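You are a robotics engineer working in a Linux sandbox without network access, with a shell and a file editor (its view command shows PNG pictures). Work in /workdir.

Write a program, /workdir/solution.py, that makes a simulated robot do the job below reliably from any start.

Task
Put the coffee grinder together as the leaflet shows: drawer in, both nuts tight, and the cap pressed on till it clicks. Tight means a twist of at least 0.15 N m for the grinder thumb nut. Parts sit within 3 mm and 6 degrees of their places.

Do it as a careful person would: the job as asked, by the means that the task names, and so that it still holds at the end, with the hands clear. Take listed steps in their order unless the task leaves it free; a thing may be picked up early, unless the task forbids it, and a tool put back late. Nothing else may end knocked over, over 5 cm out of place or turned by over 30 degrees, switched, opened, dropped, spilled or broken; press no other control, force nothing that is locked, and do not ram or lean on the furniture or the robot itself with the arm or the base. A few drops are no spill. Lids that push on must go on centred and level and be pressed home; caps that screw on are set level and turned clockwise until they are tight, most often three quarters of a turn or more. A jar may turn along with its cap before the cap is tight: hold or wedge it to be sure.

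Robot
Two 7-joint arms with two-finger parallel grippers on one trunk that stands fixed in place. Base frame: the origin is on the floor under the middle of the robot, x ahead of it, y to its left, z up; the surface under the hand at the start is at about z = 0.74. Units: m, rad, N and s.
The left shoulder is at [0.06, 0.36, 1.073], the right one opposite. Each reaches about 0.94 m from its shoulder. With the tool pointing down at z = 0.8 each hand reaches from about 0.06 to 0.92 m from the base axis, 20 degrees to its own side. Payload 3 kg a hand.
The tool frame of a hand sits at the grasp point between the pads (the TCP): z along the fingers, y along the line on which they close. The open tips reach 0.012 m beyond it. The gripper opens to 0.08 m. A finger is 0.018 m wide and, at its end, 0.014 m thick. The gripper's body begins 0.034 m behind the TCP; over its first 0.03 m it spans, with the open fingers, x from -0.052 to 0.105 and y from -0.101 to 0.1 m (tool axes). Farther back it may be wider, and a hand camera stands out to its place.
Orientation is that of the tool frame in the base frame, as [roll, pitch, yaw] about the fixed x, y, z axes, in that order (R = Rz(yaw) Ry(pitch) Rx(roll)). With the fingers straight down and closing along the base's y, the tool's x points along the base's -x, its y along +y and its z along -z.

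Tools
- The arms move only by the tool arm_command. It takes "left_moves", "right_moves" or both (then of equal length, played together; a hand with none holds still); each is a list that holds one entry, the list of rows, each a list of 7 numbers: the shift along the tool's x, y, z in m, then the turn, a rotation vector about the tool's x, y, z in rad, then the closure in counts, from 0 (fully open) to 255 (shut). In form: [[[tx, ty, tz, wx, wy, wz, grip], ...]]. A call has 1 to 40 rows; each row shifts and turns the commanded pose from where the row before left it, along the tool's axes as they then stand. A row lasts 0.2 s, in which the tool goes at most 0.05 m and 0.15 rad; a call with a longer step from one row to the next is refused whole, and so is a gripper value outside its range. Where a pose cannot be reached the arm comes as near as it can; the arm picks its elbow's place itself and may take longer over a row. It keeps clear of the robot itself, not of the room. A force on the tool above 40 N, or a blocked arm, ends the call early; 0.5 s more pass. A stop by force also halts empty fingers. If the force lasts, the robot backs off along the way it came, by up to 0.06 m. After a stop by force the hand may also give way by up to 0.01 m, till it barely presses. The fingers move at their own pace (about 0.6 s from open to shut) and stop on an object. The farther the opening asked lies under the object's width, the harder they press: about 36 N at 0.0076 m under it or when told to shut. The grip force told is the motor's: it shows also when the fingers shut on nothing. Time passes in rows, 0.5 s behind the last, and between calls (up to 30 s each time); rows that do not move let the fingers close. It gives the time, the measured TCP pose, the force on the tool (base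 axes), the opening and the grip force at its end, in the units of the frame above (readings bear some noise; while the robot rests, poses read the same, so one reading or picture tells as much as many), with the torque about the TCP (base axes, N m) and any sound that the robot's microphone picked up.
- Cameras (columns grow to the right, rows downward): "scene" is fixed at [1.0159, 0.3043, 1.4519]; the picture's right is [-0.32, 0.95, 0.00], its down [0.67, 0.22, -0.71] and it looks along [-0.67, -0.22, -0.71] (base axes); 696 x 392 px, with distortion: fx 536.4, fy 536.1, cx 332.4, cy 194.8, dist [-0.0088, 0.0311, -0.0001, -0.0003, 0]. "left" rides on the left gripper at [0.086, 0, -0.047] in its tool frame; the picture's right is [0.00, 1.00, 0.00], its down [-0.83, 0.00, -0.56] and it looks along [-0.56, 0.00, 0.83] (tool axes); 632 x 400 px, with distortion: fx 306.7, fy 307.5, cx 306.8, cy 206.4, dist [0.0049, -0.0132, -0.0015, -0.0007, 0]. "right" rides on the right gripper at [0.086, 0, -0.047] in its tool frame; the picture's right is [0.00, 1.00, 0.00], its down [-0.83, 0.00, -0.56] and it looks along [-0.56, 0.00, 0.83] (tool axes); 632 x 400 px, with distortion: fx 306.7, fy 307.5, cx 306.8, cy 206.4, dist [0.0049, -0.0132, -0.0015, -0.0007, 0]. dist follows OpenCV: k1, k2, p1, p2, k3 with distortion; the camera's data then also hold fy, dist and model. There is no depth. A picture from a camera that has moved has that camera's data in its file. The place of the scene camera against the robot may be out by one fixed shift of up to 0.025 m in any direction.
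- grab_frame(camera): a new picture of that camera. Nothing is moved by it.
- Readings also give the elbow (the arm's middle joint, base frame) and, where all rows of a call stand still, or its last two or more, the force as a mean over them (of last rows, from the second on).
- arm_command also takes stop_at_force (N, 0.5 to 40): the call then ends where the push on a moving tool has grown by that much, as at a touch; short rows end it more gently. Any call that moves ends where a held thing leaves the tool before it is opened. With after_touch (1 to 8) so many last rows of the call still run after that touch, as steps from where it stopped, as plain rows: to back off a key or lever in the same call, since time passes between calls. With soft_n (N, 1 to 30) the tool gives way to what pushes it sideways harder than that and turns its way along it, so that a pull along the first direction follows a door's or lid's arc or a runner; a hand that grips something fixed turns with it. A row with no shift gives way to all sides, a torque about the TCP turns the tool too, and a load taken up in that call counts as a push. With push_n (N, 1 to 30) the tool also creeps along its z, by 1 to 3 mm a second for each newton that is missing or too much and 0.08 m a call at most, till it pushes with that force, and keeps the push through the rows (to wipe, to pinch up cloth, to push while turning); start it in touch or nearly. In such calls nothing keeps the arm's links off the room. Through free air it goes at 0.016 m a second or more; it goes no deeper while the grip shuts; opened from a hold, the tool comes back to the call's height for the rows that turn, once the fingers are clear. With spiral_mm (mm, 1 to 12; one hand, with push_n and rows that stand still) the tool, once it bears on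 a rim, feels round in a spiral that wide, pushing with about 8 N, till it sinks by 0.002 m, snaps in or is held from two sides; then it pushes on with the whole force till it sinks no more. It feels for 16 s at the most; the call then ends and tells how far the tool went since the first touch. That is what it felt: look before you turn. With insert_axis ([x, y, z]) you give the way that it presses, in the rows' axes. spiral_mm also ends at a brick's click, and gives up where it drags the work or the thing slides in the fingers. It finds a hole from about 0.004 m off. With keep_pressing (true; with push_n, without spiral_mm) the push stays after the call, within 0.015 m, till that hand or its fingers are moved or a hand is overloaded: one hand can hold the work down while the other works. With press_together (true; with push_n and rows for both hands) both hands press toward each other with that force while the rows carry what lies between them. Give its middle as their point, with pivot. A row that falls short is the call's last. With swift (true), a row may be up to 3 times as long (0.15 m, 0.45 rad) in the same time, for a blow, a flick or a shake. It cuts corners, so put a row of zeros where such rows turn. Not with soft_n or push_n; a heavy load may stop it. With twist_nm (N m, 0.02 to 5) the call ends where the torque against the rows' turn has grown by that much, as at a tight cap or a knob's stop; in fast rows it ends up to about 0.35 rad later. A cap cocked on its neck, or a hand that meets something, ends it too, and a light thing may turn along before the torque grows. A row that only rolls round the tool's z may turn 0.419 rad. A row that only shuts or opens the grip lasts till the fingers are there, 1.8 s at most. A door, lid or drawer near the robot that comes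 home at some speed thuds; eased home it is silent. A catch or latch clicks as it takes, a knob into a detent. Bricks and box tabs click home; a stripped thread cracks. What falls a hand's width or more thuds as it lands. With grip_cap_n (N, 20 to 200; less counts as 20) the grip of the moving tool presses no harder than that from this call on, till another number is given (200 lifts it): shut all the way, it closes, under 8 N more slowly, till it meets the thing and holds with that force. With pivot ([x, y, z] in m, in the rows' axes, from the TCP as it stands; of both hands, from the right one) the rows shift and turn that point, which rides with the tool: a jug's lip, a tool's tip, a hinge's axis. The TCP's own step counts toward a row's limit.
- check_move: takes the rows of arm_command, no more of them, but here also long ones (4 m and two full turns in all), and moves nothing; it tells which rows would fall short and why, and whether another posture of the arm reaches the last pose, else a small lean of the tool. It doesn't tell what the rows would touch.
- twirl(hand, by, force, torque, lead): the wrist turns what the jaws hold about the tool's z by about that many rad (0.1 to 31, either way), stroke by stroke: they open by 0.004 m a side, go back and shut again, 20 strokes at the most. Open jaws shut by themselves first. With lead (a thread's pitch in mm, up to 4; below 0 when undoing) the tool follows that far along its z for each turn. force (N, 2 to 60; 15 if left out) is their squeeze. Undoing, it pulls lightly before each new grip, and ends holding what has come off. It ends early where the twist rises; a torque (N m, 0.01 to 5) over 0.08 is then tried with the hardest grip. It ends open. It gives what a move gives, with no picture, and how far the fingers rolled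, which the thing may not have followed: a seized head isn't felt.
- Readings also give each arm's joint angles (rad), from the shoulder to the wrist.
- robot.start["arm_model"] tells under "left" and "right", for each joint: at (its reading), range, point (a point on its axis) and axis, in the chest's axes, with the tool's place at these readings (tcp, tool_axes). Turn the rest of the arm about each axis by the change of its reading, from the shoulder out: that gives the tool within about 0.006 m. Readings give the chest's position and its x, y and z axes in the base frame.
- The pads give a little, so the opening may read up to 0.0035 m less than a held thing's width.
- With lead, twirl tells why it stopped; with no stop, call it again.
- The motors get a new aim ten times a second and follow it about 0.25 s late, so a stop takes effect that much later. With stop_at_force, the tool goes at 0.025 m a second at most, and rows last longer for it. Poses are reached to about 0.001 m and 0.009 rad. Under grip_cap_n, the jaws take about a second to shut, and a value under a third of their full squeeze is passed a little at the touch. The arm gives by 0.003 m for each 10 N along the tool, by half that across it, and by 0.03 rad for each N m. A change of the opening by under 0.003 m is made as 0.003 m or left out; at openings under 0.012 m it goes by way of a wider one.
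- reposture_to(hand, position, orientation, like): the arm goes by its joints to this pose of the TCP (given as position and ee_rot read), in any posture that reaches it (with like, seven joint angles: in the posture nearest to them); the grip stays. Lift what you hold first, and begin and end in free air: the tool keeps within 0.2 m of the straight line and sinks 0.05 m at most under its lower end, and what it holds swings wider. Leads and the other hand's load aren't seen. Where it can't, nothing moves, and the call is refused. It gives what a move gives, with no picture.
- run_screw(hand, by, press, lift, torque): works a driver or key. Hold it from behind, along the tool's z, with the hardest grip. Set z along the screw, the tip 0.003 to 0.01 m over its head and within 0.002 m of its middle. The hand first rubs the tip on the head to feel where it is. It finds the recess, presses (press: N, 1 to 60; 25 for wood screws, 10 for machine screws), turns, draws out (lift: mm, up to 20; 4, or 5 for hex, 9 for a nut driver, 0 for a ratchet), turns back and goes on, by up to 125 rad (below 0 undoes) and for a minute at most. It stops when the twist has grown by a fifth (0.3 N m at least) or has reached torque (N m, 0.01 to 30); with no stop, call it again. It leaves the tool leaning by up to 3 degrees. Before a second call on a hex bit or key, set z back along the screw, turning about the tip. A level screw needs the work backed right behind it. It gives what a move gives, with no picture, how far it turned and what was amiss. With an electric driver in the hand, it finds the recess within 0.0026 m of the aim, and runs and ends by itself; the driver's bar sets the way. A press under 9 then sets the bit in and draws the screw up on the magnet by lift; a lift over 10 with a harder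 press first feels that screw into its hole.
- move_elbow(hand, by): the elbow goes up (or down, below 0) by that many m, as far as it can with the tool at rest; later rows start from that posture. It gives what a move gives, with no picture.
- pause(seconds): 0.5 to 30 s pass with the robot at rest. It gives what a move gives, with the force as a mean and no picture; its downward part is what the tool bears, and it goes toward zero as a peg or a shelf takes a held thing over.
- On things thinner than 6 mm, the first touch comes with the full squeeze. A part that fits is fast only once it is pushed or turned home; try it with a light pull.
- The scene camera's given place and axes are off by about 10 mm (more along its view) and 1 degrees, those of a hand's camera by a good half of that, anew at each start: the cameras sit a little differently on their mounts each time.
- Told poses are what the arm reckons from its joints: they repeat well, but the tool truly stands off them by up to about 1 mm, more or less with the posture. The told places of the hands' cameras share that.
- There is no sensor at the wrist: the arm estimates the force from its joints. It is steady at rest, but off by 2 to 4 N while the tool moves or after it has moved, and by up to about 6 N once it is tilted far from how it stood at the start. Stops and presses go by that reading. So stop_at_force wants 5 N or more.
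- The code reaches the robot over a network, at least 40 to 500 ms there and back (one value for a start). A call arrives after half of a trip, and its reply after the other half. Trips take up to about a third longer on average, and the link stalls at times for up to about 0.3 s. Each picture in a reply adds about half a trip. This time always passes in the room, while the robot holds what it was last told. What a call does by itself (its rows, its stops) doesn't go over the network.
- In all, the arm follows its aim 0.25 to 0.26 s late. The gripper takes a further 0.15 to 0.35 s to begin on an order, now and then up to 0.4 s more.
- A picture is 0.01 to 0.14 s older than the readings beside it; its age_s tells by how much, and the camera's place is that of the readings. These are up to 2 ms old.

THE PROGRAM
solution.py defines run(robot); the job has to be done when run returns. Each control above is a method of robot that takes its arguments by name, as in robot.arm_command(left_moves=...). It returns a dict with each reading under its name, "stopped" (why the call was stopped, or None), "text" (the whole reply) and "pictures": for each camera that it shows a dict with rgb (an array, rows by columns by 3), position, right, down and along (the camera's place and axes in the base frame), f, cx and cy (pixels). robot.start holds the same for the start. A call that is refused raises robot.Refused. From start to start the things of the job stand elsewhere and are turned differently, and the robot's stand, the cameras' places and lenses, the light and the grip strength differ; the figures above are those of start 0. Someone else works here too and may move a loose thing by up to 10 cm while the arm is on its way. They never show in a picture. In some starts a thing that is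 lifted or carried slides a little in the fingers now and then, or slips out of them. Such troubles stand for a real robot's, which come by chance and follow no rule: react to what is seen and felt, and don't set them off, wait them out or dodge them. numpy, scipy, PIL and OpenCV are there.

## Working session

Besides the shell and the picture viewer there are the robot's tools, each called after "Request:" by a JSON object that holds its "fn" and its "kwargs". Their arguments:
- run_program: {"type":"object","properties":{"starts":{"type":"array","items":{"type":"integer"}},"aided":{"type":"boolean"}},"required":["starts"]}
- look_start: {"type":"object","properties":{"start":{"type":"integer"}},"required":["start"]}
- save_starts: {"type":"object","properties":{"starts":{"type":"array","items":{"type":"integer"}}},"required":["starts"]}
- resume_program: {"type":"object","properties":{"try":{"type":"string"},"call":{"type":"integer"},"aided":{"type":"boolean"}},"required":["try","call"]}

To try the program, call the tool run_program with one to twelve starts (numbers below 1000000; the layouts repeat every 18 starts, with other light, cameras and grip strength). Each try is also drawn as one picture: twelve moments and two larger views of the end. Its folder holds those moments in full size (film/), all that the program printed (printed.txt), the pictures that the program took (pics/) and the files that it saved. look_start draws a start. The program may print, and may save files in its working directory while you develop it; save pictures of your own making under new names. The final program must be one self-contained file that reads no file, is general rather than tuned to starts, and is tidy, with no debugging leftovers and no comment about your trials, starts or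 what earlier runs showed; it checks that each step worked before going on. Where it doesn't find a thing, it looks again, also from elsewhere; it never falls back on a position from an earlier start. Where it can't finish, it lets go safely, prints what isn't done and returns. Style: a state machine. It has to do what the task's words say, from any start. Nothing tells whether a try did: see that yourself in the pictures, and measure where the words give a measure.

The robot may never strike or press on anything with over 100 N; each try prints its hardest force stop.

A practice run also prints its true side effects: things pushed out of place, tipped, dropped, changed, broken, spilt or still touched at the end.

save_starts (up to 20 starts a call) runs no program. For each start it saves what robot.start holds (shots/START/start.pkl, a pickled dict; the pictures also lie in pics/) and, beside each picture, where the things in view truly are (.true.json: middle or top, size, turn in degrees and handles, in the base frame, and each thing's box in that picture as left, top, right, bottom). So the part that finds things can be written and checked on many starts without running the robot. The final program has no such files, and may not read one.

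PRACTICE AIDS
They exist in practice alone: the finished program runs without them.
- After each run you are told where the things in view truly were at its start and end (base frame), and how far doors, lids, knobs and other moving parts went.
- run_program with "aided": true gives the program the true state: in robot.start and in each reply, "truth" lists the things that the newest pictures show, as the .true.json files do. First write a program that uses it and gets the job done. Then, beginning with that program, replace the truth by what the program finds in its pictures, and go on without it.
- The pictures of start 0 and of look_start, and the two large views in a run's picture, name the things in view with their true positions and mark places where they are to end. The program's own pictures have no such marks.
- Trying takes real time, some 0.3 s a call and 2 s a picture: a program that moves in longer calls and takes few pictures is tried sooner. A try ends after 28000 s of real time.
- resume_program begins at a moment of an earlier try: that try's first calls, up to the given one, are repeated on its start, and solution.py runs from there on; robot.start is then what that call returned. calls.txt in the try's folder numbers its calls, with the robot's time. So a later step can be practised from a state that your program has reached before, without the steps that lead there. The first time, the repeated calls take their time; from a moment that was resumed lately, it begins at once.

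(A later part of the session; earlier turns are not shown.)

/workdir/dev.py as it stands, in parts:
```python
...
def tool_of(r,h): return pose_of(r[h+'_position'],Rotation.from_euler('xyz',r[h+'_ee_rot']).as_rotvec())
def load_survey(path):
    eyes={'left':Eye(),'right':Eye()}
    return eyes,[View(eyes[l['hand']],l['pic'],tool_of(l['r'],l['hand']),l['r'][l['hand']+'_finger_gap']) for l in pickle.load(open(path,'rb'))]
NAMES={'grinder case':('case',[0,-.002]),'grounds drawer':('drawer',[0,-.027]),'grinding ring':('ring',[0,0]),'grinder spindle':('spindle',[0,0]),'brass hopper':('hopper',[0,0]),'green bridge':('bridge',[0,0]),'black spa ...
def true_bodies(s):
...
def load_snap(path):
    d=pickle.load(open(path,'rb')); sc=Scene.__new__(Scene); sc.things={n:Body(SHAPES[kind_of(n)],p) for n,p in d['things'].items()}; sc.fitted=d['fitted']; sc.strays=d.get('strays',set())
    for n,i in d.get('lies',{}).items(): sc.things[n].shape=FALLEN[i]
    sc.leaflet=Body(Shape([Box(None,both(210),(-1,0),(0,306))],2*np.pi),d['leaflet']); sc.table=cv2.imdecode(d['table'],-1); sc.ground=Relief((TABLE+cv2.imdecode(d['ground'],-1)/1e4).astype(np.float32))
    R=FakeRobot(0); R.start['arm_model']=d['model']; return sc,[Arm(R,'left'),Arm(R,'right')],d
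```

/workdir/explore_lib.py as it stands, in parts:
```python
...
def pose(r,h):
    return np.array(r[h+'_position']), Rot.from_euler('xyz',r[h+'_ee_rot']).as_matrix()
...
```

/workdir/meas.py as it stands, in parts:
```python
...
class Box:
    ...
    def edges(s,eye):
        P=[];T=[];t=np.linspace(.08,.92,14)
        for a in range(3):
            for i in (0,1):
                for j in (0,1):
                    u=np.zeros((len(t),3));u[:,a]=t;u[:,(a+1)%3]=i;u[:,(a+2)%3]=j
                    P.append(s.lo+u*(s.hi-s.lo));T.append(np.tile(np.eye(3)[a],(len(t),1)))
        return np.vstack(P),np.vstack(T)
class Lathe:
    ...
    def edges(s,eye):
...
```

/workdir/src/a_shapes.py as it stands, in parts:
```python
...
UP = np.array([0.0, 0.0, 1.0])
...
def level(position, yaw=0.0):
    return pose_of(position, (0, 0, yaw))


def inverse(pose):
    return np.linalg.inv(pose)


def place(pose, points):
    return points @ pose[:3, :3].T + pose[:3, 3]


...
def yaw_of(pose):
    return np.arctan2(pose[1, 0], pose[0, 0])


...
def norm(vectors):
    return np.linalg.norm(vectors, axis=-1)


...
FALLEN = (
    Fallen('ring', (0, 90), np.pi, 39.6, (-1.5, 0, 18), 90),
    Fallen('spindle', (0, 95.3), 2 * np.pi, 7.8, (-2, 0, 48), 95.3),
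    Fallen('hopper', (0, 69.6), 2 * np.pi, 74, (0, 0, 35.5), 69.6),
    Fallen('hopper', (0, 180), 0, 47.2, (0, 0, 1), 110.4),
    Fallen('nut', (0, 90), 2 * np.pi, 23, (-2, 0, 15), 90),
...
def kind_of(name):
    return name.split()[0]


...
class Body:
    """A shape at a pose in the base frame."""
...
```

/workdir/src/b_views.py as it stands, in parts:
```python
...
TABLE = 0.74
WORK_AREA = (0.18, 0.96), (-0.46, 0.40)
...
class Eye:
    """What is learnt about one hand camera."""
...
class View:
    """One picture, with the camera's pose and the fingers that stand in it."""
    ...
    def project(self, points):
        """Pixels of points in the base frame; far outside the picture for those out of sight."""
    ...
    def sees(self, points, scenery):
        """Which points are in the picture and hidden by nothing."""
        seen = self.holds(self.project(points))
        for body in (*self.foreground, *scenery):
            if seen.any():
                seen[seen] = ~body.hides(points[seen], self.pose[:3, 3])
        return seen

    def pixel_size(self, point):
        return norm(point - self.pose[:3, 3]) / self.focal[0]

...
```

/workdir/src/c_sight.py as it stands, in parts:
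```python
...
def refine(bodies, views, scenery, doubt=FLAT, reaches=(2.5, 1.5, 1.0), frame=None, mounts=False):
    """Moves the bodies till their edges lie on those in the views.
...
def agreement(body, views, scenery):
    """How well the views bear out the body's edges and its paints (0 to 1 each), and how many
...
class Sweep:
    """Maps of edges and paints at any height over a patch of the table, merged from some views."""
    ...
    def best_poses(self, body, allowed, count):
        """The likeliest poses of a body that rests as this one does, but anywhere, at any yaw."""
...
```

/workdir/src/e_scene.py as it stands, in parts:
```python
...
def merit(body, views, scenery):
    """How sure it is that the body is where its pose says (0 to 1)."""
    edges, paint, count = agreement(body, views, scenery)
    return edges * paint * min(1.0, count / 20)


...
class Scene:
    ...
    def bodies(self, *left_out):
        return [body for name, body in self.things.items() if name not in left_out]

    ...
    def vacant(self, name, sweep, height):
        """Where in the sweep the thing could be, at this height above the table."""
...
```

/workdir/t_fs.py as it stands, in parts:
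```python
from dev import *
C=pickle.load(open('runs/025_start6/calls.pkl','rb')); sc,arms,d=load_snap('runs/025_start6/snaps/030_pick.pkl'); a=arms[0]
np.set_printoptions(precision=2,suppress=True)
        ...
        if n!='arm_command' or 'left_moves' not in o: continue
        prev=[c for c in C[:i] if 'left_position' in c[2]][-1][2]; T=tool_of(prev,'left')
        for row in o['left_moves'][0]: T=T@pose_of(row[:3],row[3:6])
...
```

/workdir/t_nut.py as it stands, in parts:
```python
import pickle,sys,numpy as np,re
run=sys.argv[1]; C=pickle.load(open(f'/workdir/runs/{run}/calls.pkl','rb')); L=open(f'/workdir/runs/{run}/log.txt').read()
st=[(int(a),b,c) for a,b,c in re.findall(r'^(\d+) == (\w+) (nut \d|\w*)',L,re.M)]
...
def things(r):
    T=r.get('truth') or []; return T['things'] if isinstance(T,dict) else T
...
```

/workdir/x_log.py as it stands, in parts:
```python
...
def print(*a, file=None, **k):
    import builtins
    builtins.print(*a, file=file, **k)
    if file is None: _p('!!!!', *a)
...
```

```bash
cd /workdir; ./lg 025_start8 255 | grep -v "feel short\| miss \|stroke \|fit case\|elbow\|shift\|twist\|== recover\|== survey" | cut -c1-175 | head -70; echo; ./lg 025_start7 | grep -v "feel short\| miss \|stroke \|fit case\|elbow\|shift\|twist\|== recover\|== survey" | grep -A14 DROP| cut -c1-175; ./lg 025_start8 | grep -A8 "DROP hopper" | cut -c1-170
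```

```text
256 fit nut 2 0.85 [637.4 108.1 739.9 0 0 28.5] | [-1.4 -0.1 0.1] tilt 0
259 == insert nut 2 t 512.8 real 2176
261 text: heard: thud
262 DROP nut 2 2 13 [636.2 108.8 940.9] thud
262 !!!! nut 2: test drop
291 == choose nut 2 t 573.0 real 2369
291 !!!! nut 2: no way was found to take it to its seat
319 == choose t 664.4 real 2618
319 !!!! nut 2: no way was found to take it to its seat
346 == choose t 748.9 real 2848
346 !!!! nut 2: no way was found to take it to its seat
376 == choose t 841.1 real 3063
376 !!!! nut 2: it has to be set right on the table first
376 == pick nut 2 t 841.1 real 3069
376 plan left tilt -0 tip 0 drop 0 cost 1.3 [422. 140 740 0 0 60.]
378 fit nut 2~4 0.45 [649.8 105.1 740 0 0 -116.3] | [2.2 -2.1 0.8] tilt 90 dyaw 2.3
378 !!!! nut 2: the nut has moved
404 == choose nut 2 t 932.3 real 3282
404 !!!! nut 2: no way was found to take it to its seat
432 == choose t 1022.0 real 3563
432 !!!! nut 2: no way was found to take it to its seat
458 == choose t 1106.2 real 3794
458 !!!! nut 2: no way was found to take it to its seat
487 == choose t 1197.8 real 4054
487 !!!! nut 2: it has to be set right on the table first
487 == give_up nut 2 t 1197.8 real 4064
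487 !!!! Not done: nut 2, spacer, crank, cap
488 == finish nut 2 t 1231.0 real 4108
489 END real 4118

102 DROP spindle 3 11 [576.5 -125.8 976.8] thud
102 !!!! spindle: test drop
129 == choose spindle t 267.2 real 1206
129 == pick spindle t 267.2 real 1206
129 plan right tilt -0 tip 0 drop 0 cost 0.0 
131 fit spindle 0.91 [643.9 -135.1 746.1 0 0 -3.3] | [0.1 0.1 -0.1] tilt 0
134 fit spindle 0.89 [643.9 -135. 746.1 0 0 1.8] | [0.1 0 -0.1] tilt 0
137 == insert spindle t 308.7 real 1316
139 held spindle 0.81 [0.4 0.2 0 0 -0.2 0.] | [0.2 -0.2 -0.4] tilt 0
139 fit ring 0.82 [481.8 -101.4 800.1 -0.5 -1.1 -172.5] | [0.2 0.3 -0.1] tilt 0
141 held spindle 0.81 [-0.1 0 0 0 0 0.] | [-0.1 -0.9 -0.3] tilt 0
141 fit ring 0.67 [482. -101.2 800.3 -0.5 -1.2 -172.5] | [0 0 -0.3] tilt 0
143 entered 78.39702098597334
146 == check spindle t 323.4 real 1379
147 fit spindle 0.97 [481.3 -102. 801. 0 -0.1 -172.5] | [-0.3 1. -1.] tilt 0
--
329 DROP spacer 7 14 [416.8 -67.8 949.5] thud
329 !!!! spacer: test drop
356 == choose spacer t 683.4 real 2864
356 == pick spacer t 683.4 real 2864
356 plan right tilt 30 tip 0 drop 0 cost 1.7 
359 fit spacer 0.75 [369.8 -42.5 740 0 0 -20.9] | [0.2 -0.4 0.] tilt 0
362 fit spacer 0.86 [369.6 -42.4 740 0 0 -17.2] | [0.3 -0.6 -0.] tilt 0
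365 == insert spacer t 725.6 real 2926
368 held spacer 0.99 [0.2 0.3 -0.1 0 0.2 -0.] | [0.6 -0.7 0.4] tilt 0
368 fit spindle 0.80 [482. -100.7 800 0 -0.5 -173.5] | [1. -0.6 -0.] tilt 0
370 held spacer 0.99 [0 0 0 0 0 -0.] | [0.7 -1.3 0.3] tilt 1
372 entered 157.69174223673664
375 == check spacer t 740.7 real 2976
376 fit spacer 0.74 [482.1 -100.7 860.8 -0.5 -0.7 -173.8] | [0.9 -0.4 -0.8] tilt 0
376 CHECK spacer False [0.1 -0.3 0.7 0.4 -0.4 0.]
120 DROP hopper 6 13 [574.6 27. 965.4] thud
120 !!!! hopper: test drop
120 == recover hopper t 234.9 real 1080
122 feel short -0.8 [-0.1 -0.8 -1.3] gap 80.0 z 276.2
122 == survey hopper t 239.2 real 1090
131 elbow -0.037 [0.1 0.4 0.5 1.6 -0.4 1.1 -1.9] [0.5 -0.2 0.2] 258.7
133 elbow 0.125 [-0.4 -0.6 -0.3 2.3 -0.1 1.4 0.] [0.7 0.9 -1.4] 266.5
138 elbow 0.036 [0.7 0.5 0.4 1.4 -0.3 1.6 -0.4] [-0.2 -0.2 0.1] 276.0
143 elbow 0.036 [0.2 0.4 0.5 1.6 -0.4 1.1 -1.8] [-0.2 -0.4 0.] 284.0
```

```bash
cd /workdir; cat src/b_views.py src/c_sight.py; ls runs/025_start8/pics | head -4; ls runs/025_start8/pics | wc -l; cat runs/025_start8/pics/$(ls runs/025_start8/pics | grep json | sed -n 8p) | tr -d ' \n' | cut -c1-500; sed -n 1,6p runs/025_start8/calls.txt | cut -c1-150
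```

```text
# ---------------------------------------------------------------------------------------------
# Pictures and the calibration of the hand cameras
# ---------------------------------------------------------------------------------------------

TABLE = 0.74
WORK_AREA = (0.18, 0.96), (-0.46, 0.40)


@dataclass(eq=False)
class Eye:
    """What is learnt about one hand camera."""
    correction: np.ndarray = field(default_factory=lambda: np.eye(4))
    white: np.ndarray = field(default_factory=lambda: np.full(3, 110.0))
    seats: list = field(default_factory=list)

    @property
    def seat(self):
        """The camera's told pose in the tool frame, averaged over the pictures so far."""
        seats = np.array(self.seats)
        return pose_of(seats[:, :3, 3].mean(0),
                       Rotation.from_matrix(seats[:, :3, :3]).mean().as_rotvec())


class View:
    """One picture, with the camera's pose and the fingers that stand in it."""

    def __init__(self, eye, picture, tool, gap):
        axes = np.array([picture['right'], picture['down'], picture['along']], float).T
        self.told = pose_of(picture['position'], Rotation.from_matrix(axes).as_rotvec())
        self.eye = eye
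        eye.seats.append(inverse(tool) @ self.told)
        self.tool = self.told @ inverse(eye.seat)
        self.foreground = [Body(Shape(finger_boxes(gap, 1.5), 0), self.tool)]
        self.focal = np.array([picture['f'], picture.get('fy', picture['f'])], float)
        self.centre = np.array([picture['cx'], picture['cy']], float)
        self.distortion = np.array(picture.get('dist', np.zeros(5)), float)
        self.rgb = np.ascontiguousarray(picture['rgb'])
        self.image = cv2.GaussianBlur(self.rgb.astype(np.float32), (0, 0), 0.6)
        self.size = np.array(self.rgb.shape[1::-1])
        self.features = None

    @property
    def pose(self):
        return self.told @ self.eye.correction

    def project(self, points):
        """Pixels of points in the base frame; far outside the picture for those out of sight."""
        local = place(inverse(self.pose), points)
        flat = local[..., :2] / np.maximum(local[..., 2:], 1e-6)
        flat[np.abs(flat).max(-1) > 1.6] = 1.6
        x, y = flat[..., 0], flat[..., 1]
        k1, k2, p1, p2, k3 = self.distortion
        r = x * x + y * y
        gain = 1 + r * (k1 + r * (k2 + r * k3))
        bent = np.stack([x * gain + 2 * p1 * x * y + p2 * (r + 2 * x * x),
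                         y * gain + 2 * p2 * x * y + p1 * (r + 2 * y * y)], -1)
        return bent * self.focal + self.centre

    def rays(self, pixels):
        """Unit rays through these pixels, in the camera's axes."""
        flat = (np.reshape(pixels, (-1, 1, 2)) - self.centre) / self.focal
        flat = cv2.undistortPoints(flat, np.eye(3), self.distortion)[:, 0]
        return unit(np.c_[flat, np.ones(len(flat))])

    def holds(self, pixels, border=3):
        return ((pixels >= border) & (pixels < self.size - 1 - border)).all(-1)

    def sees(self, points, scenery):
        """Which points are in the picture and hidden by nothing."""
        seen = self.holds(self.project(points))
        for body in (*self.foreground, *scenery):
            if seen.any():
                seen[seen] = ~body.hides(points[seen], self.pose[:3, 3])
        return seen

    def pixel_size(self, point):
        return norm(point - self.pose[:3, 3]) / self.focal[0]

    def colours(self, points):
        """Colours at these points, as shares of the table's colour."""
        return sample(self.image, self.project(points)[:, None])[:, 0] / self.eye.white

    def keypoints(self):
        if self.features is None:
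            grey = cv2.cvtColor(self.rgb, cv2.COLOR_RGB2GRAY)
            grey = np.clip(grey * (120.0 / grey.mean()), 0, 255).astype(np.uint8)
            sift = cv2.SIFT_create(2000, contrastThreshold=0.015, enable_precise_upscale=True)
            keys, descriptors = sift.detectAndCompute(grey, None)
            pixels = np.array([key.pt for key in keys])
            self.features = (self.rays(pixels), descriptors) if len(keys) > 1 else ([], None)
        return self.features


def sample(image, pixels, mode=cv2.INTER_LINEAR):
    return cv2.remap(image, pixels.astype(np.float32), None, mode, borderMode=cv2.BORDER_REPLICATE)


def matched_rays(first, second):
    (rays_a, descriptors_a), (rays_b, descriptors_b) = first.keypoints(), second.keypoints()
    if not len(rays_a) or not len(rays_b):
        return np.zeros((0, 3)), np.zeros((0, 3))
    good = [best for best, other in cv2.BFMatcher().knnMatch(descriptors_a, descriptors_b, k=2)
            if best.distance < 0.75 * other.distance]
    return rays_a[[m.queryIdx for m in good]], rays_b[[m.trainIdx for m in good]]


def triangulate(first, second, rays_a, rays_b):
    """Where matched rays meet, and by how many pixels they miss each other."""
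    pose_a, pose_b = first.pose, second.pose
    a, b = rays_a @ pose_a[:3, :3].T, rays_b @ pose_b[:3, :3].T
    base = pose_b[:3, 3] - pose_a[:3, 3]
    across_a, across_b = np.cross(unit(base), a), np.cross(unit(base), b)
    miss = (across_a * b).sum(1) / np.hypot(norm(across_a), norm(across_b))
    cosine = (a * b).sum(1)
    depth = (a @ base - cosine * (b @ base)) / np.maximum(1 - cosine ** 2, 1e-9)
    return pose_a[:3, 3] + a * depth[:, None], miss * first.focal[0], depth


def calibrate(views):
    """Corrects the cameras' mounts so that matched features agree; returns these as points."""
    pairs = []
    for first, second in itertools.combinations(views, 2):
        if norm(first.told[:3, 3] - second.told[:3, 3]) > 0.06:
            a, b = matched_rays(first, second)
            points, miss, depth = triangulate(first, second, a, b)
            keep = (abs(miss) < 20) & (depth > 0.13) & (points[:, 2] > TABLE - 0.15)
            if keep.sum() >= 5:
                pairs.append((first, second, a[keep], b[keep]))
    if len(pairs) < 3:
        raise Trouble('the pictures share too few features to calibrate the cameras')
    eyes = list(dict.fromkeys(view.eye for view in views))
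    doubt = np.tile([7 * MM] * 3 + [0.012] * 3, len(eyes))

    def misses(values):
        for eye, value in zip(eyes, (values * doubt).reshape(-1, 6)):
            eye.correction = pose_of(value[:3], value[3:])
        return np.concatenate([triangulate(*pair)[1] for pair in pairs] + [0.3 * values])

    values = np.zeros(len(doubt))
    for scale in (5, 2, 0.5):
        values = least_squares(misses, values, loss='cauchy', f_scale=scale).x
    misses(values)
    met = [triangulate(*pair) for pair in pairs]
    return np.vstack([points[abs(miss) < 1] for points, miss, _ in met])


def table_grid(step):
    return grid(*[np.arange(low, high, step) for low, high in WORK_AREA], [TABLE])[:, :, 0]


def balance_white(views, scenery):
    """Takes each camera's measure of colour from the grey table top."""
    points = table_grid(0.012).reshape(-1, 3)
    for eye in {view.eye for view in views}:
        colours = np.vstack([view.colours(points)[view.sees(points, scenery)]
                             for view in views if view.eye is eye]) * eye.white
        greyish = (colours.max(1) < 1.45 * colours.min(1)) & (colours.min(1) > 20)
        if greyish.sum() > 100:
            eye.white = np.median(colours[greyish], 0)


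# ---------------------------------------------------------------------------------------------
# Fitting shapes to pictures
# ---------------------------------------------------------------------------------------------

PAINTS = ('green', 'red', 'brass', 'wood', 'dark', 'grey')


def ramp(value, zero, one):
    return np.clip((value - zero) / (one - zero), 0, 1)


def paint_shares(colours):
    """How well colours, given as shares of the table's, agree with each of PAINTS (0 to 1)."""
    colours = colours + 0.04
    light = colours.mean(-1)
    red, blue = np.log(colours[..., 0] / colours[..., 1]), np.log(colours[..., 2] / colours[..., 1])
    redness = ramp(red + blue, 0.2, 0.5)
    return np.stack([
        ramp(red, -0.04, -0.18), redness, ramp(blue, -0.3, -0.6),
        ramp(red - blue, 0.22, 0.45) * (1 - redness), ramp(light, 0.55, 0.3),
        ramp(abs(red - 0.03) + abs(blue), 0.45, 0.25) * ramp(light, 0.25, 0.45)], -1)


def facing_points(shape, eye, step):
    """Painted points of a shape that an eye far off (in the shape's frame) sees, and their paints."""
    along = unit(shape.middle - eye)
    first = unit(np.cross(along, [0.6, 0.8, 0.01]))
    ticks = spread(-shape.radius, shape.radius, step)
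    aims = shape.middle + grid(ticks, ticks).reshape(-1, 2) @ [first, np.cross(along, first)]
    rays = unit(aims - eye)
    reach, solid = shape.hit(np.tile(eye, (len(rays), 1)), rays)
    paints = np.array([PAINTS.index(s.paint) if s.paint else -1 for s in shape.solids])[solid]
    keep = np.isfinite(reach) & (paints >= 0)
    return eye + rays[keep] * reach[keep, None], paints[keep]


def seen_edges(body, view, scenery):
    """The body's edge points that the view sees (in the body's frame), their pixels and normals."""
    local, tangents = body.shape.edges(place(inverse(body.pose), view.pose[:3, 3]))
    points = place(body.pose, local)
    seen = view.sees(points, {body, *scenery})
    pixels = view.project(points[seen])
    run = view.project(place(body.pose, local[seen] + 1e-4 * tangents[seen])) - pixels
    return local[seen], pixels, unit(run[:, ::-1] * [-1, 1])


def seek_edges(view, pixels, normals, reach):
    """Offset in pixels, along each normal, of the likeliest edge, and that edge's contrast."""
    steps = np.arange(-reach - 1, reach + 1.01, 0.5)
    line = pixels[:, None] + steps[None, :, None] * normals[:, None]
    aside = (normals[:, ::-1] * [-1.5, 1.5])[:, None]
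    profile = sum(sample(view.image, line + k * aside, cv2.INTER_CUBIC) for k in (-1, 0, 1)) / 3
    rise = norm(profile[:, 2:] - profile[:, :-2])
    peaks = (rise[:, 1:-1] >= rise[:, 2:]) & (rise[:, 1:-1] > rise[:, :-2])
    merit = peaks * rise[:, 1:-1] * np.exp(-0.5 * (steps[2:-2] / reach) ** 2)
    rows, best = np.arange(len(pixels)), merit.argmax(1) + 1
    before, peak, after = rise[rows, best - 1], rise[rows, best], rise[rows, best + 1]
    offset = steps[best + 1] + 0.25 * (before - after) / np.minimum(before - 2 * peak + after, -1e-6)
    light = profile[rows, best + 1].mean(1) + 0.22 * view.eye.white.mean()
    return offset, np.where(merit.max(1) > 0, peak / light, 0)


def edge_matches(body, view, scenery, reach):
    """Edge points of the body with the pixels where they show, sought within reach (m)."""
    local, pixels, normals = seen_edges(body, view, scenery)
    if len(local) < 6:
        return None
    span = max(1.5, reach / view.pixel_size(body.middle))
    offset, contrast = seek_edges(view, pixels, normals, span)
    return local, pixels + offset[:, None] * normals, normals, ramp(contrast, 0.03, 0.15), span


def leeway(shift, turn):
    """How far a pose may be off, along (mm) and about (degrees) three axes."""
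    return np.r_[np.multiply(shift, MM), np.radians(turn)] + 1e-6


FLAT = leeway((30, 30, 0.6), (0.02, 0.02, 30))
MOUNT = leeway((2, 2, 2), (0.3, 0.3, 0.3))
POSTURE = leeway((0.25, 0.25, 0.25), (0.04, 0.04, 0.04))


def refine(bodies, views, scenery, doubt=FLAT, reaches=(2.5, 1.5, 1.0), frame=None, mounts=False):
    """Moves the bodies till their edges lie on those in the views.

    doubt is the leeway of their poses, in the given frame or else in a level one at each body's
    origin. With mounts, the cameras' mounts are corrected as well, and each view may be off by
    as much as the arm's reckoning is.
    """
    axes = np.eye(3) if frame is None else frame[:3, :3]
    pivots = {body: (body.pose if frame is None else frame)[:3, 3].copy() for body in bodies}
    eyes = list(dict.fromkeys(view.eye for view in views)) if mounts else []
    unknowns = [*bodies, *eyes, *(views if mounts else ())]
    slots = {thing: 6 * i + np.arange(6) for i, thing in enumerate(unknowns)}
    doubts = np.concatenate([doubt] * len(bodies) + [MOUNT] * len(eyes) + [POSTURE] * len(views))
    stiffness = doubts[:6 * len(unknowns)] ** -2
    total = np.zeros(len(stiffness))
    for reach in reaches:
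        pairs = [(body, view, edge_matches(body, view, scenery, reach * MM))
                 for body in bodies for view in views]
        for _ in range(4):
            system, pull = np.diag(stiffness), -stiffness * total
            for body, view, matches in pairs:
                if matches is None:
                    continue
                local, targets, normals, weights, span = matches
                points = place(body.pose, local)
                pixels = view.project(points)
                slope = np.stack([((view.project(points + 1e-5 * axis) - pixels) * normals).sum(1)
                                  for axis in np.eye(3)], 1) / 1e-5
                miss = ((pixels - targets) * normals).sum(1)
                rows = np.c_[slope @ axes, np.cross(points - pivots[body], slope) @ axes]
                columns = slots[body]
                if mounts:
                    camera = view.pose
                    swing = np.cross(points - camera[:3, 3], slope)
                    moved = -np.c_[slope @ camera[:3, :3], swing @ camera[:3, :3]]
                    miss = miss + moved @ total[slots[view]]
                    rows, columns = np.c_[rows, moved, moved], np.r_[columns, slots[view.eye], slots[view]]
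                weights = weights / (1 + (miss / (0.3 * span)) ** 2)
                system[np.ix_(columns, columns)] += (rows.T * weights) @ rows
                pull[columns] -= (rows.T * weights) @ miss
            step = np.linalg.solve(system, pull)
            total += step
            for body in bodies:
                shift, turn = step[slots[body]].reshape(2, 3) @ axes.T
                body.pose = pose_of(pivots[body] + shift, turn) @ pose_of(-pivots[body]) @ body.pose
                pivots[body] += shift
            for eye in eyes:
                eye.correction = eye.correction @ pose_of(*step[slots[eye]].reshape(2, 3))


def agreement(body, views, scenery):
    """How well the views bear out the body's edges and its paints (0 to 1 each), and how many
    edge points they see."""
    edges, paints = [np.zeros(0)], {}
    for view in views:
        local, pixels, normals = seen_edges(body, view, scenery)
        if len(local) < 6:
            continue
        near = max(1.0, 0.5 * MM / view.pixel_size(body.middle))
        offset, contrast = seek_edges(view, pixels, normals, 2 * near)
        edges.append(ramp(contrast, 0.03, 0.09) * ramp(abs(offset), 1.3 * near, 0.7 * near))
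        eye = place(inverse(body.pose), view.pose[:3, 3])
        points, kinds = facing_points(body.shape, eye, body.shape.radius / 16)
        points = place(body.pose, points)
        seen = view.sees(points, set(scenery) - {body})
        if seen.any():
            shares = paint_shares(view.colours(points[seen]))
            for kind in set(kinds[seen]):
                paints.setdefault(kind, []).extend(shares[kinds[seen] == kind, kind])
    edges = np.concatenate(edges)
    if not len(edges):
        return 0.0, 0.0, 0
    weights = np.sqrt([len(shares) for shares in paints.values()])
    paint = weights @ [np.mean(shares) for shares in paints.values()] / weights.sum() if paints else 1.0
    return edges.mean(), paint, len(edges)


def overlap(shift, size):
    return slice(max(shift, 0), size + min(shift, 0))


class Sweep:
    """Maps of edges and paints at any height over a patch of the table, merged from some views."""

    CELL, LAYER = 1.5 * MM, 5 * MM

    def __init__(self, views, area, scenery=()):
        self.views = views
        self.points = grid(*[np.arange(low, high, self.CELL) for low, high in area], [0.0])[:, :, 0]
        self.scenery = scenery
        self.layers = {}

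    def layer(self, number):
        """Two maps of the edges' doubled direction, then one for each of PAINTS."""
        if number not in self.layers:
            points = self.points + (TABLE + number * self.LAYER) * UP
            size = points.shape[1::-1]
            sums, counts = 0, 0.35
            for view in self.views:
                coarse = points[::4, ::4]
                seen = view.sees(coarse.reshape(-1, 3), self.scenery).reshape(coarse.shape[:2])
                if not seen.any():
                    continue
                seen = cv2.resize(cv2.erode(seen.astype(np.float32), None), size)
                blur = 0.4 * self.CELL / view.pixel_size(coarse.reshape(-1, 3)).min()
                image = cv2.GaussianBlur(view.image, (0, 0), blur) / view.eye.white.astype(np.float32)
                colours = sample(image, view.project(points))
                shade = np.log(colours + 0.25)
                dx = cv2.Sobel(shade, cv2.CV_32F, 0, 1, scale=0.125)
                dy = cv2.Sobel(shade, cv2.CV_32F, 1, 0, scale=0.125)
                xx, yy, xy = (dx * dx).sum(2), (dy * dy).sum(2), (dx * dy).sum(2)
                edges = np.dstack([yy - xx, -2 * xy]) / (xx + yy + 0.07 ** 2)[..., None]
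                sums = sums + np.dstack([edges, paint_shares(colours)]) * seen[..., None]
                counts = counts + seen[..., None]
            merged = np.broadcast_to(sums / counts, points.shape[:2] + (2 + len(PAINTS),))
            self.layers[number] = np.ascontiguousarray(merged.transpose(2, 0, 1), np.float32)
        return self.layers[number]

    @staticmethod
    def stencil(body):
        """What the body shows from above: edge points with directions, and weighted paint points."""
        eye = body.middle + 0.4 * UP
        local_eye = place(inverse(body.pose), eye)
        points, tangents = body.shape.edges(local_eye)
        points, tangents = place(body.pose, points), tangents @ body.pose[:3, :3].T
        keep = np.flatnonzero(~body.hides(points, eye) & (abs(tangents[:, 2]) < 0.5))
        keep = keep[::1 + len(keep) // 90]
        inside, paints = facing_points(body.shape, local_eye, body.shape.radius / 9)
        inside = place(body.pose, inside)
        counts = np.bincount(paints)
        weights = counts[paints] ** -0.5 / np.sqrt(counts).sum()
        outside = inside[:, None] + 5 * MM * grid([-1, 1], [-1, 1], [0]).reshape(-1, 3)
        outside, around = outside.reshape(-1, 3), np.repeat(paints, 4)
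        free = np.flatnonzero((cKDTree(body.cloud[:, :2]).query(outside[:, :2])[0] > 3.5 * MM)
                              & (around != PAINTS.index('grey')))
        free = free[::1 + len(free) // 40]
        return (points[keep], np.arctan2(tangents[keep, 1], tangents[keep, 0]),
                np.r_[inside, outside[free]], np.r_[paints, around[free]],
                np.r_[weights, np.full(len(free), -0.5 / max(len(free), 1))])

    def best_poses(self, body, allowed, count):
        """The likeliest poses of a body that rests as this one does, but anywhere, at any yaw."""
        edges, directions, patches, paints, weights = self.stencil(body)
        centre = body.middle * [1, 1, 0]
        rows, columns = self.points.shape[:2]
        best, best_yaw = np.full((rows, columns), -1, np.float32), np.zeros((rows, columns))
        for yaw in spread(0, body.shape.period, 2.5 * self.CELL / body.shape.radius)[:-1]:
            doubled = 2 * (directions + yaw)
            marks = [(edges, np.zeros(len(edges), int), np.cos(doubled) / len(edges)),
                     (edges, np.ones(len(edges), int), np.sin(doubled) / len(edges)),
                     (patches, 2 + paints, 0.6 * weights)]
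            score = np.zeros((rows, columns), np.float32)
            for points, channels, factors in marks:
                points = place(level(-TABLE * UP, yaw), points - centre)
                cells = np.rint(points / [self.CELL, self.CELL, self.LAYER]).astype(int)
                for (i, j, k), channel, factor in zip(cells, channels, factors.astype(np.float32)):
                    source = self.layer(k)[channel][overlap(i, rows), overlap(j, columns)]
                    score[overlap(-i, rows), overlap(-j, columns)] += factor * source
            best_yaw[score > best] = yaw
            best = np.maximum(best, score)
        best[~allowed] = -1
        poses = []
        for _ in range(count):
            cell = np.unravel_index(best.argmax(), best.shape)
            if best[cell] > 0.15:
                poses.append(level(self.points[cell], best_yaw[cell]) @ shifted(body.pose, -centre))
            best[norm(self.points - self.points[cell]) < 12 * MM] = -1
        return poses


def find_leaflet(landmarks, views):
    """The leaning leaflet as a body: its origin is at the middle of its foot, y toward the parts."""
    points = landmarks[(landmarks[:, 2] > TABLE + 0.01) & (landmarks[:, 2] < TABLE + 0.3)]
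    random, on_sheet = np.random.default_rng(0), np.zeros(len(points), bool)
    for _ in range(1500 if len(points) > 20 else 0):
        a, b, c = points[random.choice(len(points), 3, replace=False)]
        normal = unit(np.cross(b - a, c - a))
        near = abs((points - a) @ normal) < 3 * MM
        if 0.3 < abs(normal[2]) < 0.8 and abs(normal[1]) > 0.5 and near.sum() > on_sheet.sum():
            on_sheet = near
    if on_sheet.sum() < 20:
        raise Trouble('the leaflet was not found')
    points = points[on_sheet]
    middle = points.mean(0)
    normal = np.linalg.svd(points - middle, full_matrices=False)[2][2]
    normal *= np.sign(normal[2])
    ahead = unit(normal * [1, 1, 0])
    foot = middle * [1, 1, 0] + TABLE * UP + ahead * (middle[2] - TABLE) * normal[2] / (normal @ ahead)
    pose = level(foot, np.arctan2(-ahead[0], ahead[1])) @ pose_of(turn=(np.arcsin(normal[2]), 0, 0))
    sheet = Shape([Box(None, both(210), (-1, 0), (0, 306))], 2 * np.pi)
    along = place(inverse(pose), points)[:, 0]
    low, high = np.percentile(along, [99, 1]) + [-0.22, 0.22]
    choices = [Body(sheet, pose @ pose_of((x, 0, 0))) for x in spread(low, high, 1.5 * MM)]
    return max(choices, key=lambda body: agreement(body, views, ())[0])
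000_left.json
000_left.png
000_right.json
000_right.png
340
{"position":[0.4195,0.2002,1.1181],"right":[1.0,-0.0019,0.0018],"down":[-0.0024,-0.9445,0.3283],"along":[0.0011,-0.3283,-0.9445],"f":306.7,"cx":306.8,"cy":206.4,"fy":307.5,"dist":[0.0049,-0.0132,-0.0015,-0.0007,0],"model":"radial","age_s":0.036}
1 1.3 s arm_command
2 2.1 s arm_command
3 5.6 s arm_command
4 8.8 s arm_command
5 8.9 s grab_frame
6 12.0 s arm_command
```

```bash
cd /workdir; ls runs/025_start8/pics | sed -n 7,14p | tr '\n' ' '; cat >> dev.py <<'E'

def load_views(run,lo,hi,snap):
    """views of calls lo..hi, with the eyes of the snapshot; and the truth at hi"""
    import os
    C=pickle.load(open(f'/workdir/runs/{run}/calls.pkl','rb')); sc,arms,d=load_snap(f'/workdir/runs/{run}/snaps/{snap}.pkl'); eyes={h:Eye(**x['eye']) for h,x in zip(('left','right'),d['arms'])}
    files=sorted(f for f in glob.glob(f'/workdir/runs/{run}/pics/*.png') if not os.path.basename(f).startswith('000')); views=[]; k=0; r=None; T={}
    for i,c in enumerate(C):
        if c is None: continue
        if c[0]=='grab_frame':
            h=c[1]['camera']
            if lo<=i+1<=hi:
                assert h in files[k]; pic=json.load(open(files[k][:-3]+'json')); pic['rgb']=cv2.imread(files[k])[...,::-1]; views.append(View(eyes[h],pic,tool_of(r,h),r[h+'_finger_gap']))
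                t=c[2].get('truth') or []
                for x in (t['things'] if isinstance(t,dict) else t): T[x['name'],round(x['centre'][0],2),round(x['centre'][1],2)]=x
            k+=1
        elif 'left_position' in c[2]: r=c[2]
    return sc,arms,views,list(T.values())
def crop(v,p,half=.035,size=200):
    c=v.project(p[None])[0]; h=half/v.pixel_size(p); s=size/(2*h); M=np.array([[s,0,size/2-s*c[0]],[0,s,size/2-s*c[1]]])
    return (255*(cv2.warpAffine(v.rgb[...,::-1],M,(size,size),flags=cv2.INTER_CUBIC)/255.)**.7).astype(np.uint8),M
def crops(views,p,bodies=(),half=.035,size=200,scenery=()):
    o=[]
    for v in views:
        if not v.sees(p[None],scenery)[0]: continue
        im,M=crop(v,p,half,size)
        for b in bodies:
            P,_=b.shape.edges(place(inverse(b.pose),v.pose[:3,3])); P=place(b.pose,P)
            for u in v.project(P[v.sees(P,[b])])@M[:,:2].T+M[:,2]: cv2.circle(im,tuple(np.round(u*16).astype(int)),10,(255,0,255),-1,cv2.LINE_AA,4)
        o.append((v.pixel_size(p),im))
    return [im for _,im in sorted(o,key=lambda x:x[0])]
E
cat > t_v.py <<'E'
from dev import *
rows=[]
for run,lo,hi,snap,name in (('025_start6',70,95,'095_choose','grinding ring'),('025_start2',116,141,'141_choose','grinding ring'),('025_start8',264,291,'291_choose','grinder thumb nut'),('025_start8',377,378,'376_pick','grinder thumb nut')):
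    sc,arms,V,T=load_views(run,lo,hi,snap); t=min([t for t in T if t['name']==name],key=lambda t:t['centre'][2]); print(len(V),{k:v for k,v in t.items() if 'box' not in k}); print({n:((b.position*1e3).astype(int).tolist(),FALLEN.index(b.shape) if b.shape in FALLEN else '') for n,b in sc.things.items() if n.split()[0] in name})
    I=crops(V,np.array(t['centre']),half=.04 if 'ring' in name else .025,size=230)[:6]; rows.append(np.hstack(I+[I[0]*0]*(6-len(I))))
cv2.imwrite('v/a.png',np.vstack(rows))
E
python3 - < t_v.py
```

```text
006_right.json 006_right.png 009_right.json 009_right.png 012_right.json 012_right.png 014_right.json 014_right.png 11 {'name': 'grinding ring', 'centre': [0.406, 0.005, 0.76], 'size': [0.04, 0.04, 0.024], 'yaw': 49.0, 'tilt': 90, 'foot_top_z': [0.732, 0.788]}
{'ring': ([405, 5, 740], 0)}
11 {'name': 'grinding ring', 'centre': [0.403, -0.033, 0.758], 'size': [0.04, 0.04, 0.024], 'yaw': -48.0, 'tilt': 22, 'foot_top_z': [0.737, 0.78]}
{'ring': ([401, -29, 740], '')}
11 {'name': 'grinder thumb nut', 'centre': [0.652, 0.103, 0.752], 'size': [0.024, 0.024, 0.014], 'yaw': -114.0, 'tilt': 90, 'foot_top_z': [0.74, 0.764]}
{'nut 1': ([553, 14, 860], ''), 'nut 2': ([847, -191, 740], 5)}
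1 {'name': 'grinder thumb nut', 'centre': [0.652, 0.103, 0.752], 'size': [0.024, 0.024, 0.014], 'yaw': -114.0, 'tilt': 90, 'foot_top_z': [0.74, 0.764]}
{'nut 1': ([553, 14, 860], ''), 'nut 2': ([649, 102, 740], 4)}
```

View /workdir/v/a.png

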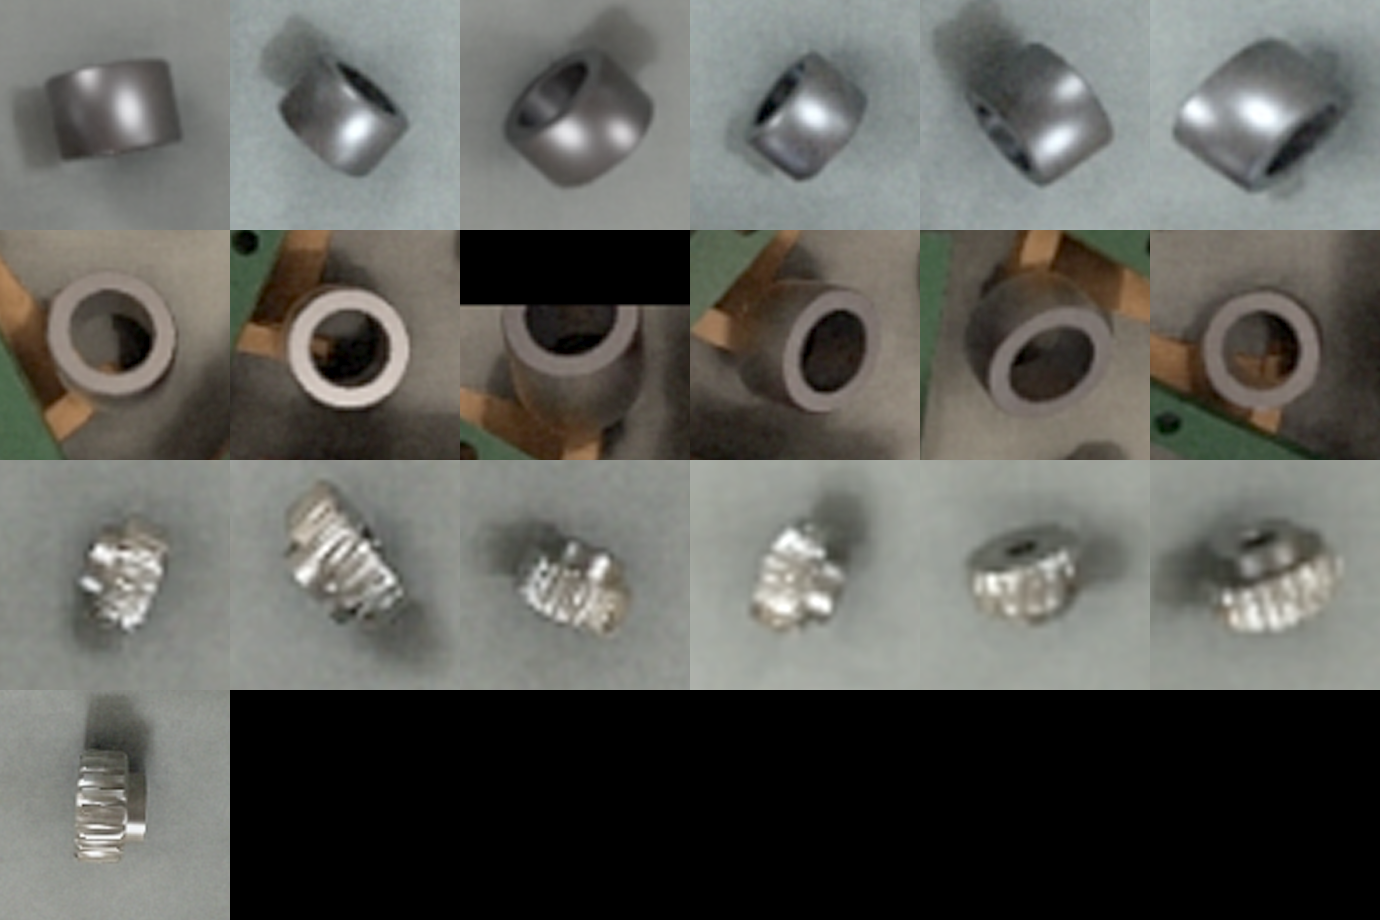

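```bash
cd /workdir; cat > t_v2.py <<'E'
from dev import *
rows=[]
for run,lo,hi,snap,name,fi in (('025_start6',70,95,'095_choose','grinding ring',0),('025_start6',316,341,'341_choose','grinding ring',0),('025_start8',264,291,'291_choose','grinder thumb nut',4),('025_start8',377,378,'376_pick','grinder thumb nut',4)):
    sc,arms,V,T=load_views(run,lo,hi,snap); t=min([t for t in T if t['name']==name],key=lambda t:t['centre'][2]); f=FALLEN[fi]; nm='ring' if fi==0 else 'nut 2'; S=[sc.leaflet,*sc.bodies(nm)]
    best=[]
    for yaw in range(0,360,15):
        b=Body(f,level([*t['centre'][:2],.74],np.radians(yaw))); refine([b],V,S); best.append((merit(b,V,S),yaw,b))
    m,_,b=max(best,key=lambda x:x[0]); print(run,hi,'merit %.2f'%m,np.round(agreement(b,V,S),2),b.position*1e3,np.degrees(yaw_of(b.pose)),'true',t['centre'],t['yaw'])
    area=WORK_AREA if len(V)>1 else [(c-.05,c+.05) for c in t['centre'][:2]]; sw=Sweep(V,area,[sc.leaflet]); sc.strays={kind_of(nm)}
    print('  sweep',[(int(norm(p[:2,3]-t['centre'][:2])*1e3),int(np.degrees(yaw_of(p)))) for p in sw.best_poses(Body(f,level(TABLE*UP)),sc.vacant(nm,sw,0),12)])
    I=crops(V,np.array(t['centre']),[b],half=.04 if 'ring' in name else .025,size=230,scenery=S)[:6]; rows.append(np.hstack(I+[I[0]*0]*(6-len(I))))
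cv2.imwrite('v/a.png',np.vstack(rows))
E
python3 - < t_v2.py
```

```text
025_start6 95 merit 0.71 [  0.81   0.88 989.  ] [405.9    5.5  741.08] 138.92330493932636 true [0.406, 0.005, 0.76] 49.0
  sweep [(1, 144), (609, 144), (595, 171), (271, 9), (279, 0), (583, 27), (283, 9), (270, 9), (277, 9), (290, 108), (296, 108), (480, 36)]
025_start6 341 merit 0.59 [   0.74    0.8  1199.  ] [406.01   5.34 741.21] -40.78800612885731 true [0.406, 0.005, 0.76] 49.0
  sweep [(4, 36), (275, 9), (278, 0), (282, 9), (581, 18), (291, 9), (268, 9), (271, 9), (267, 9), (484, 36), (40, 144), (331, 27)]
025_start8 291 merit 0.59 [  0.63   0.93 689.  ] [652.77 103.4  741.36] -26.909972262611486 true [0.652, 0.103, 0.752] -114.0
  sweep [(347, -125), (358, -93), (348, 0), (411, -172), (342, -125), (7, -125), (399, -78), (359, 140), (411, 78), (373, 93), (5, 78), (359, 93)]
025_start8 378 merit 0.70 [ 0.72  0.97 37.  ] [652.82 102.62 739.9 ] -21.810388556173134 true [0.652, 0.103, 0.752] -114.0
  sweep [(8, 31), (22, -31), (5, 62), (46, -125), (44, 78), (27, -15), (12, 125), (29, 46), (11, -62), (22, -109), (17, 156), (23, -109)]
```

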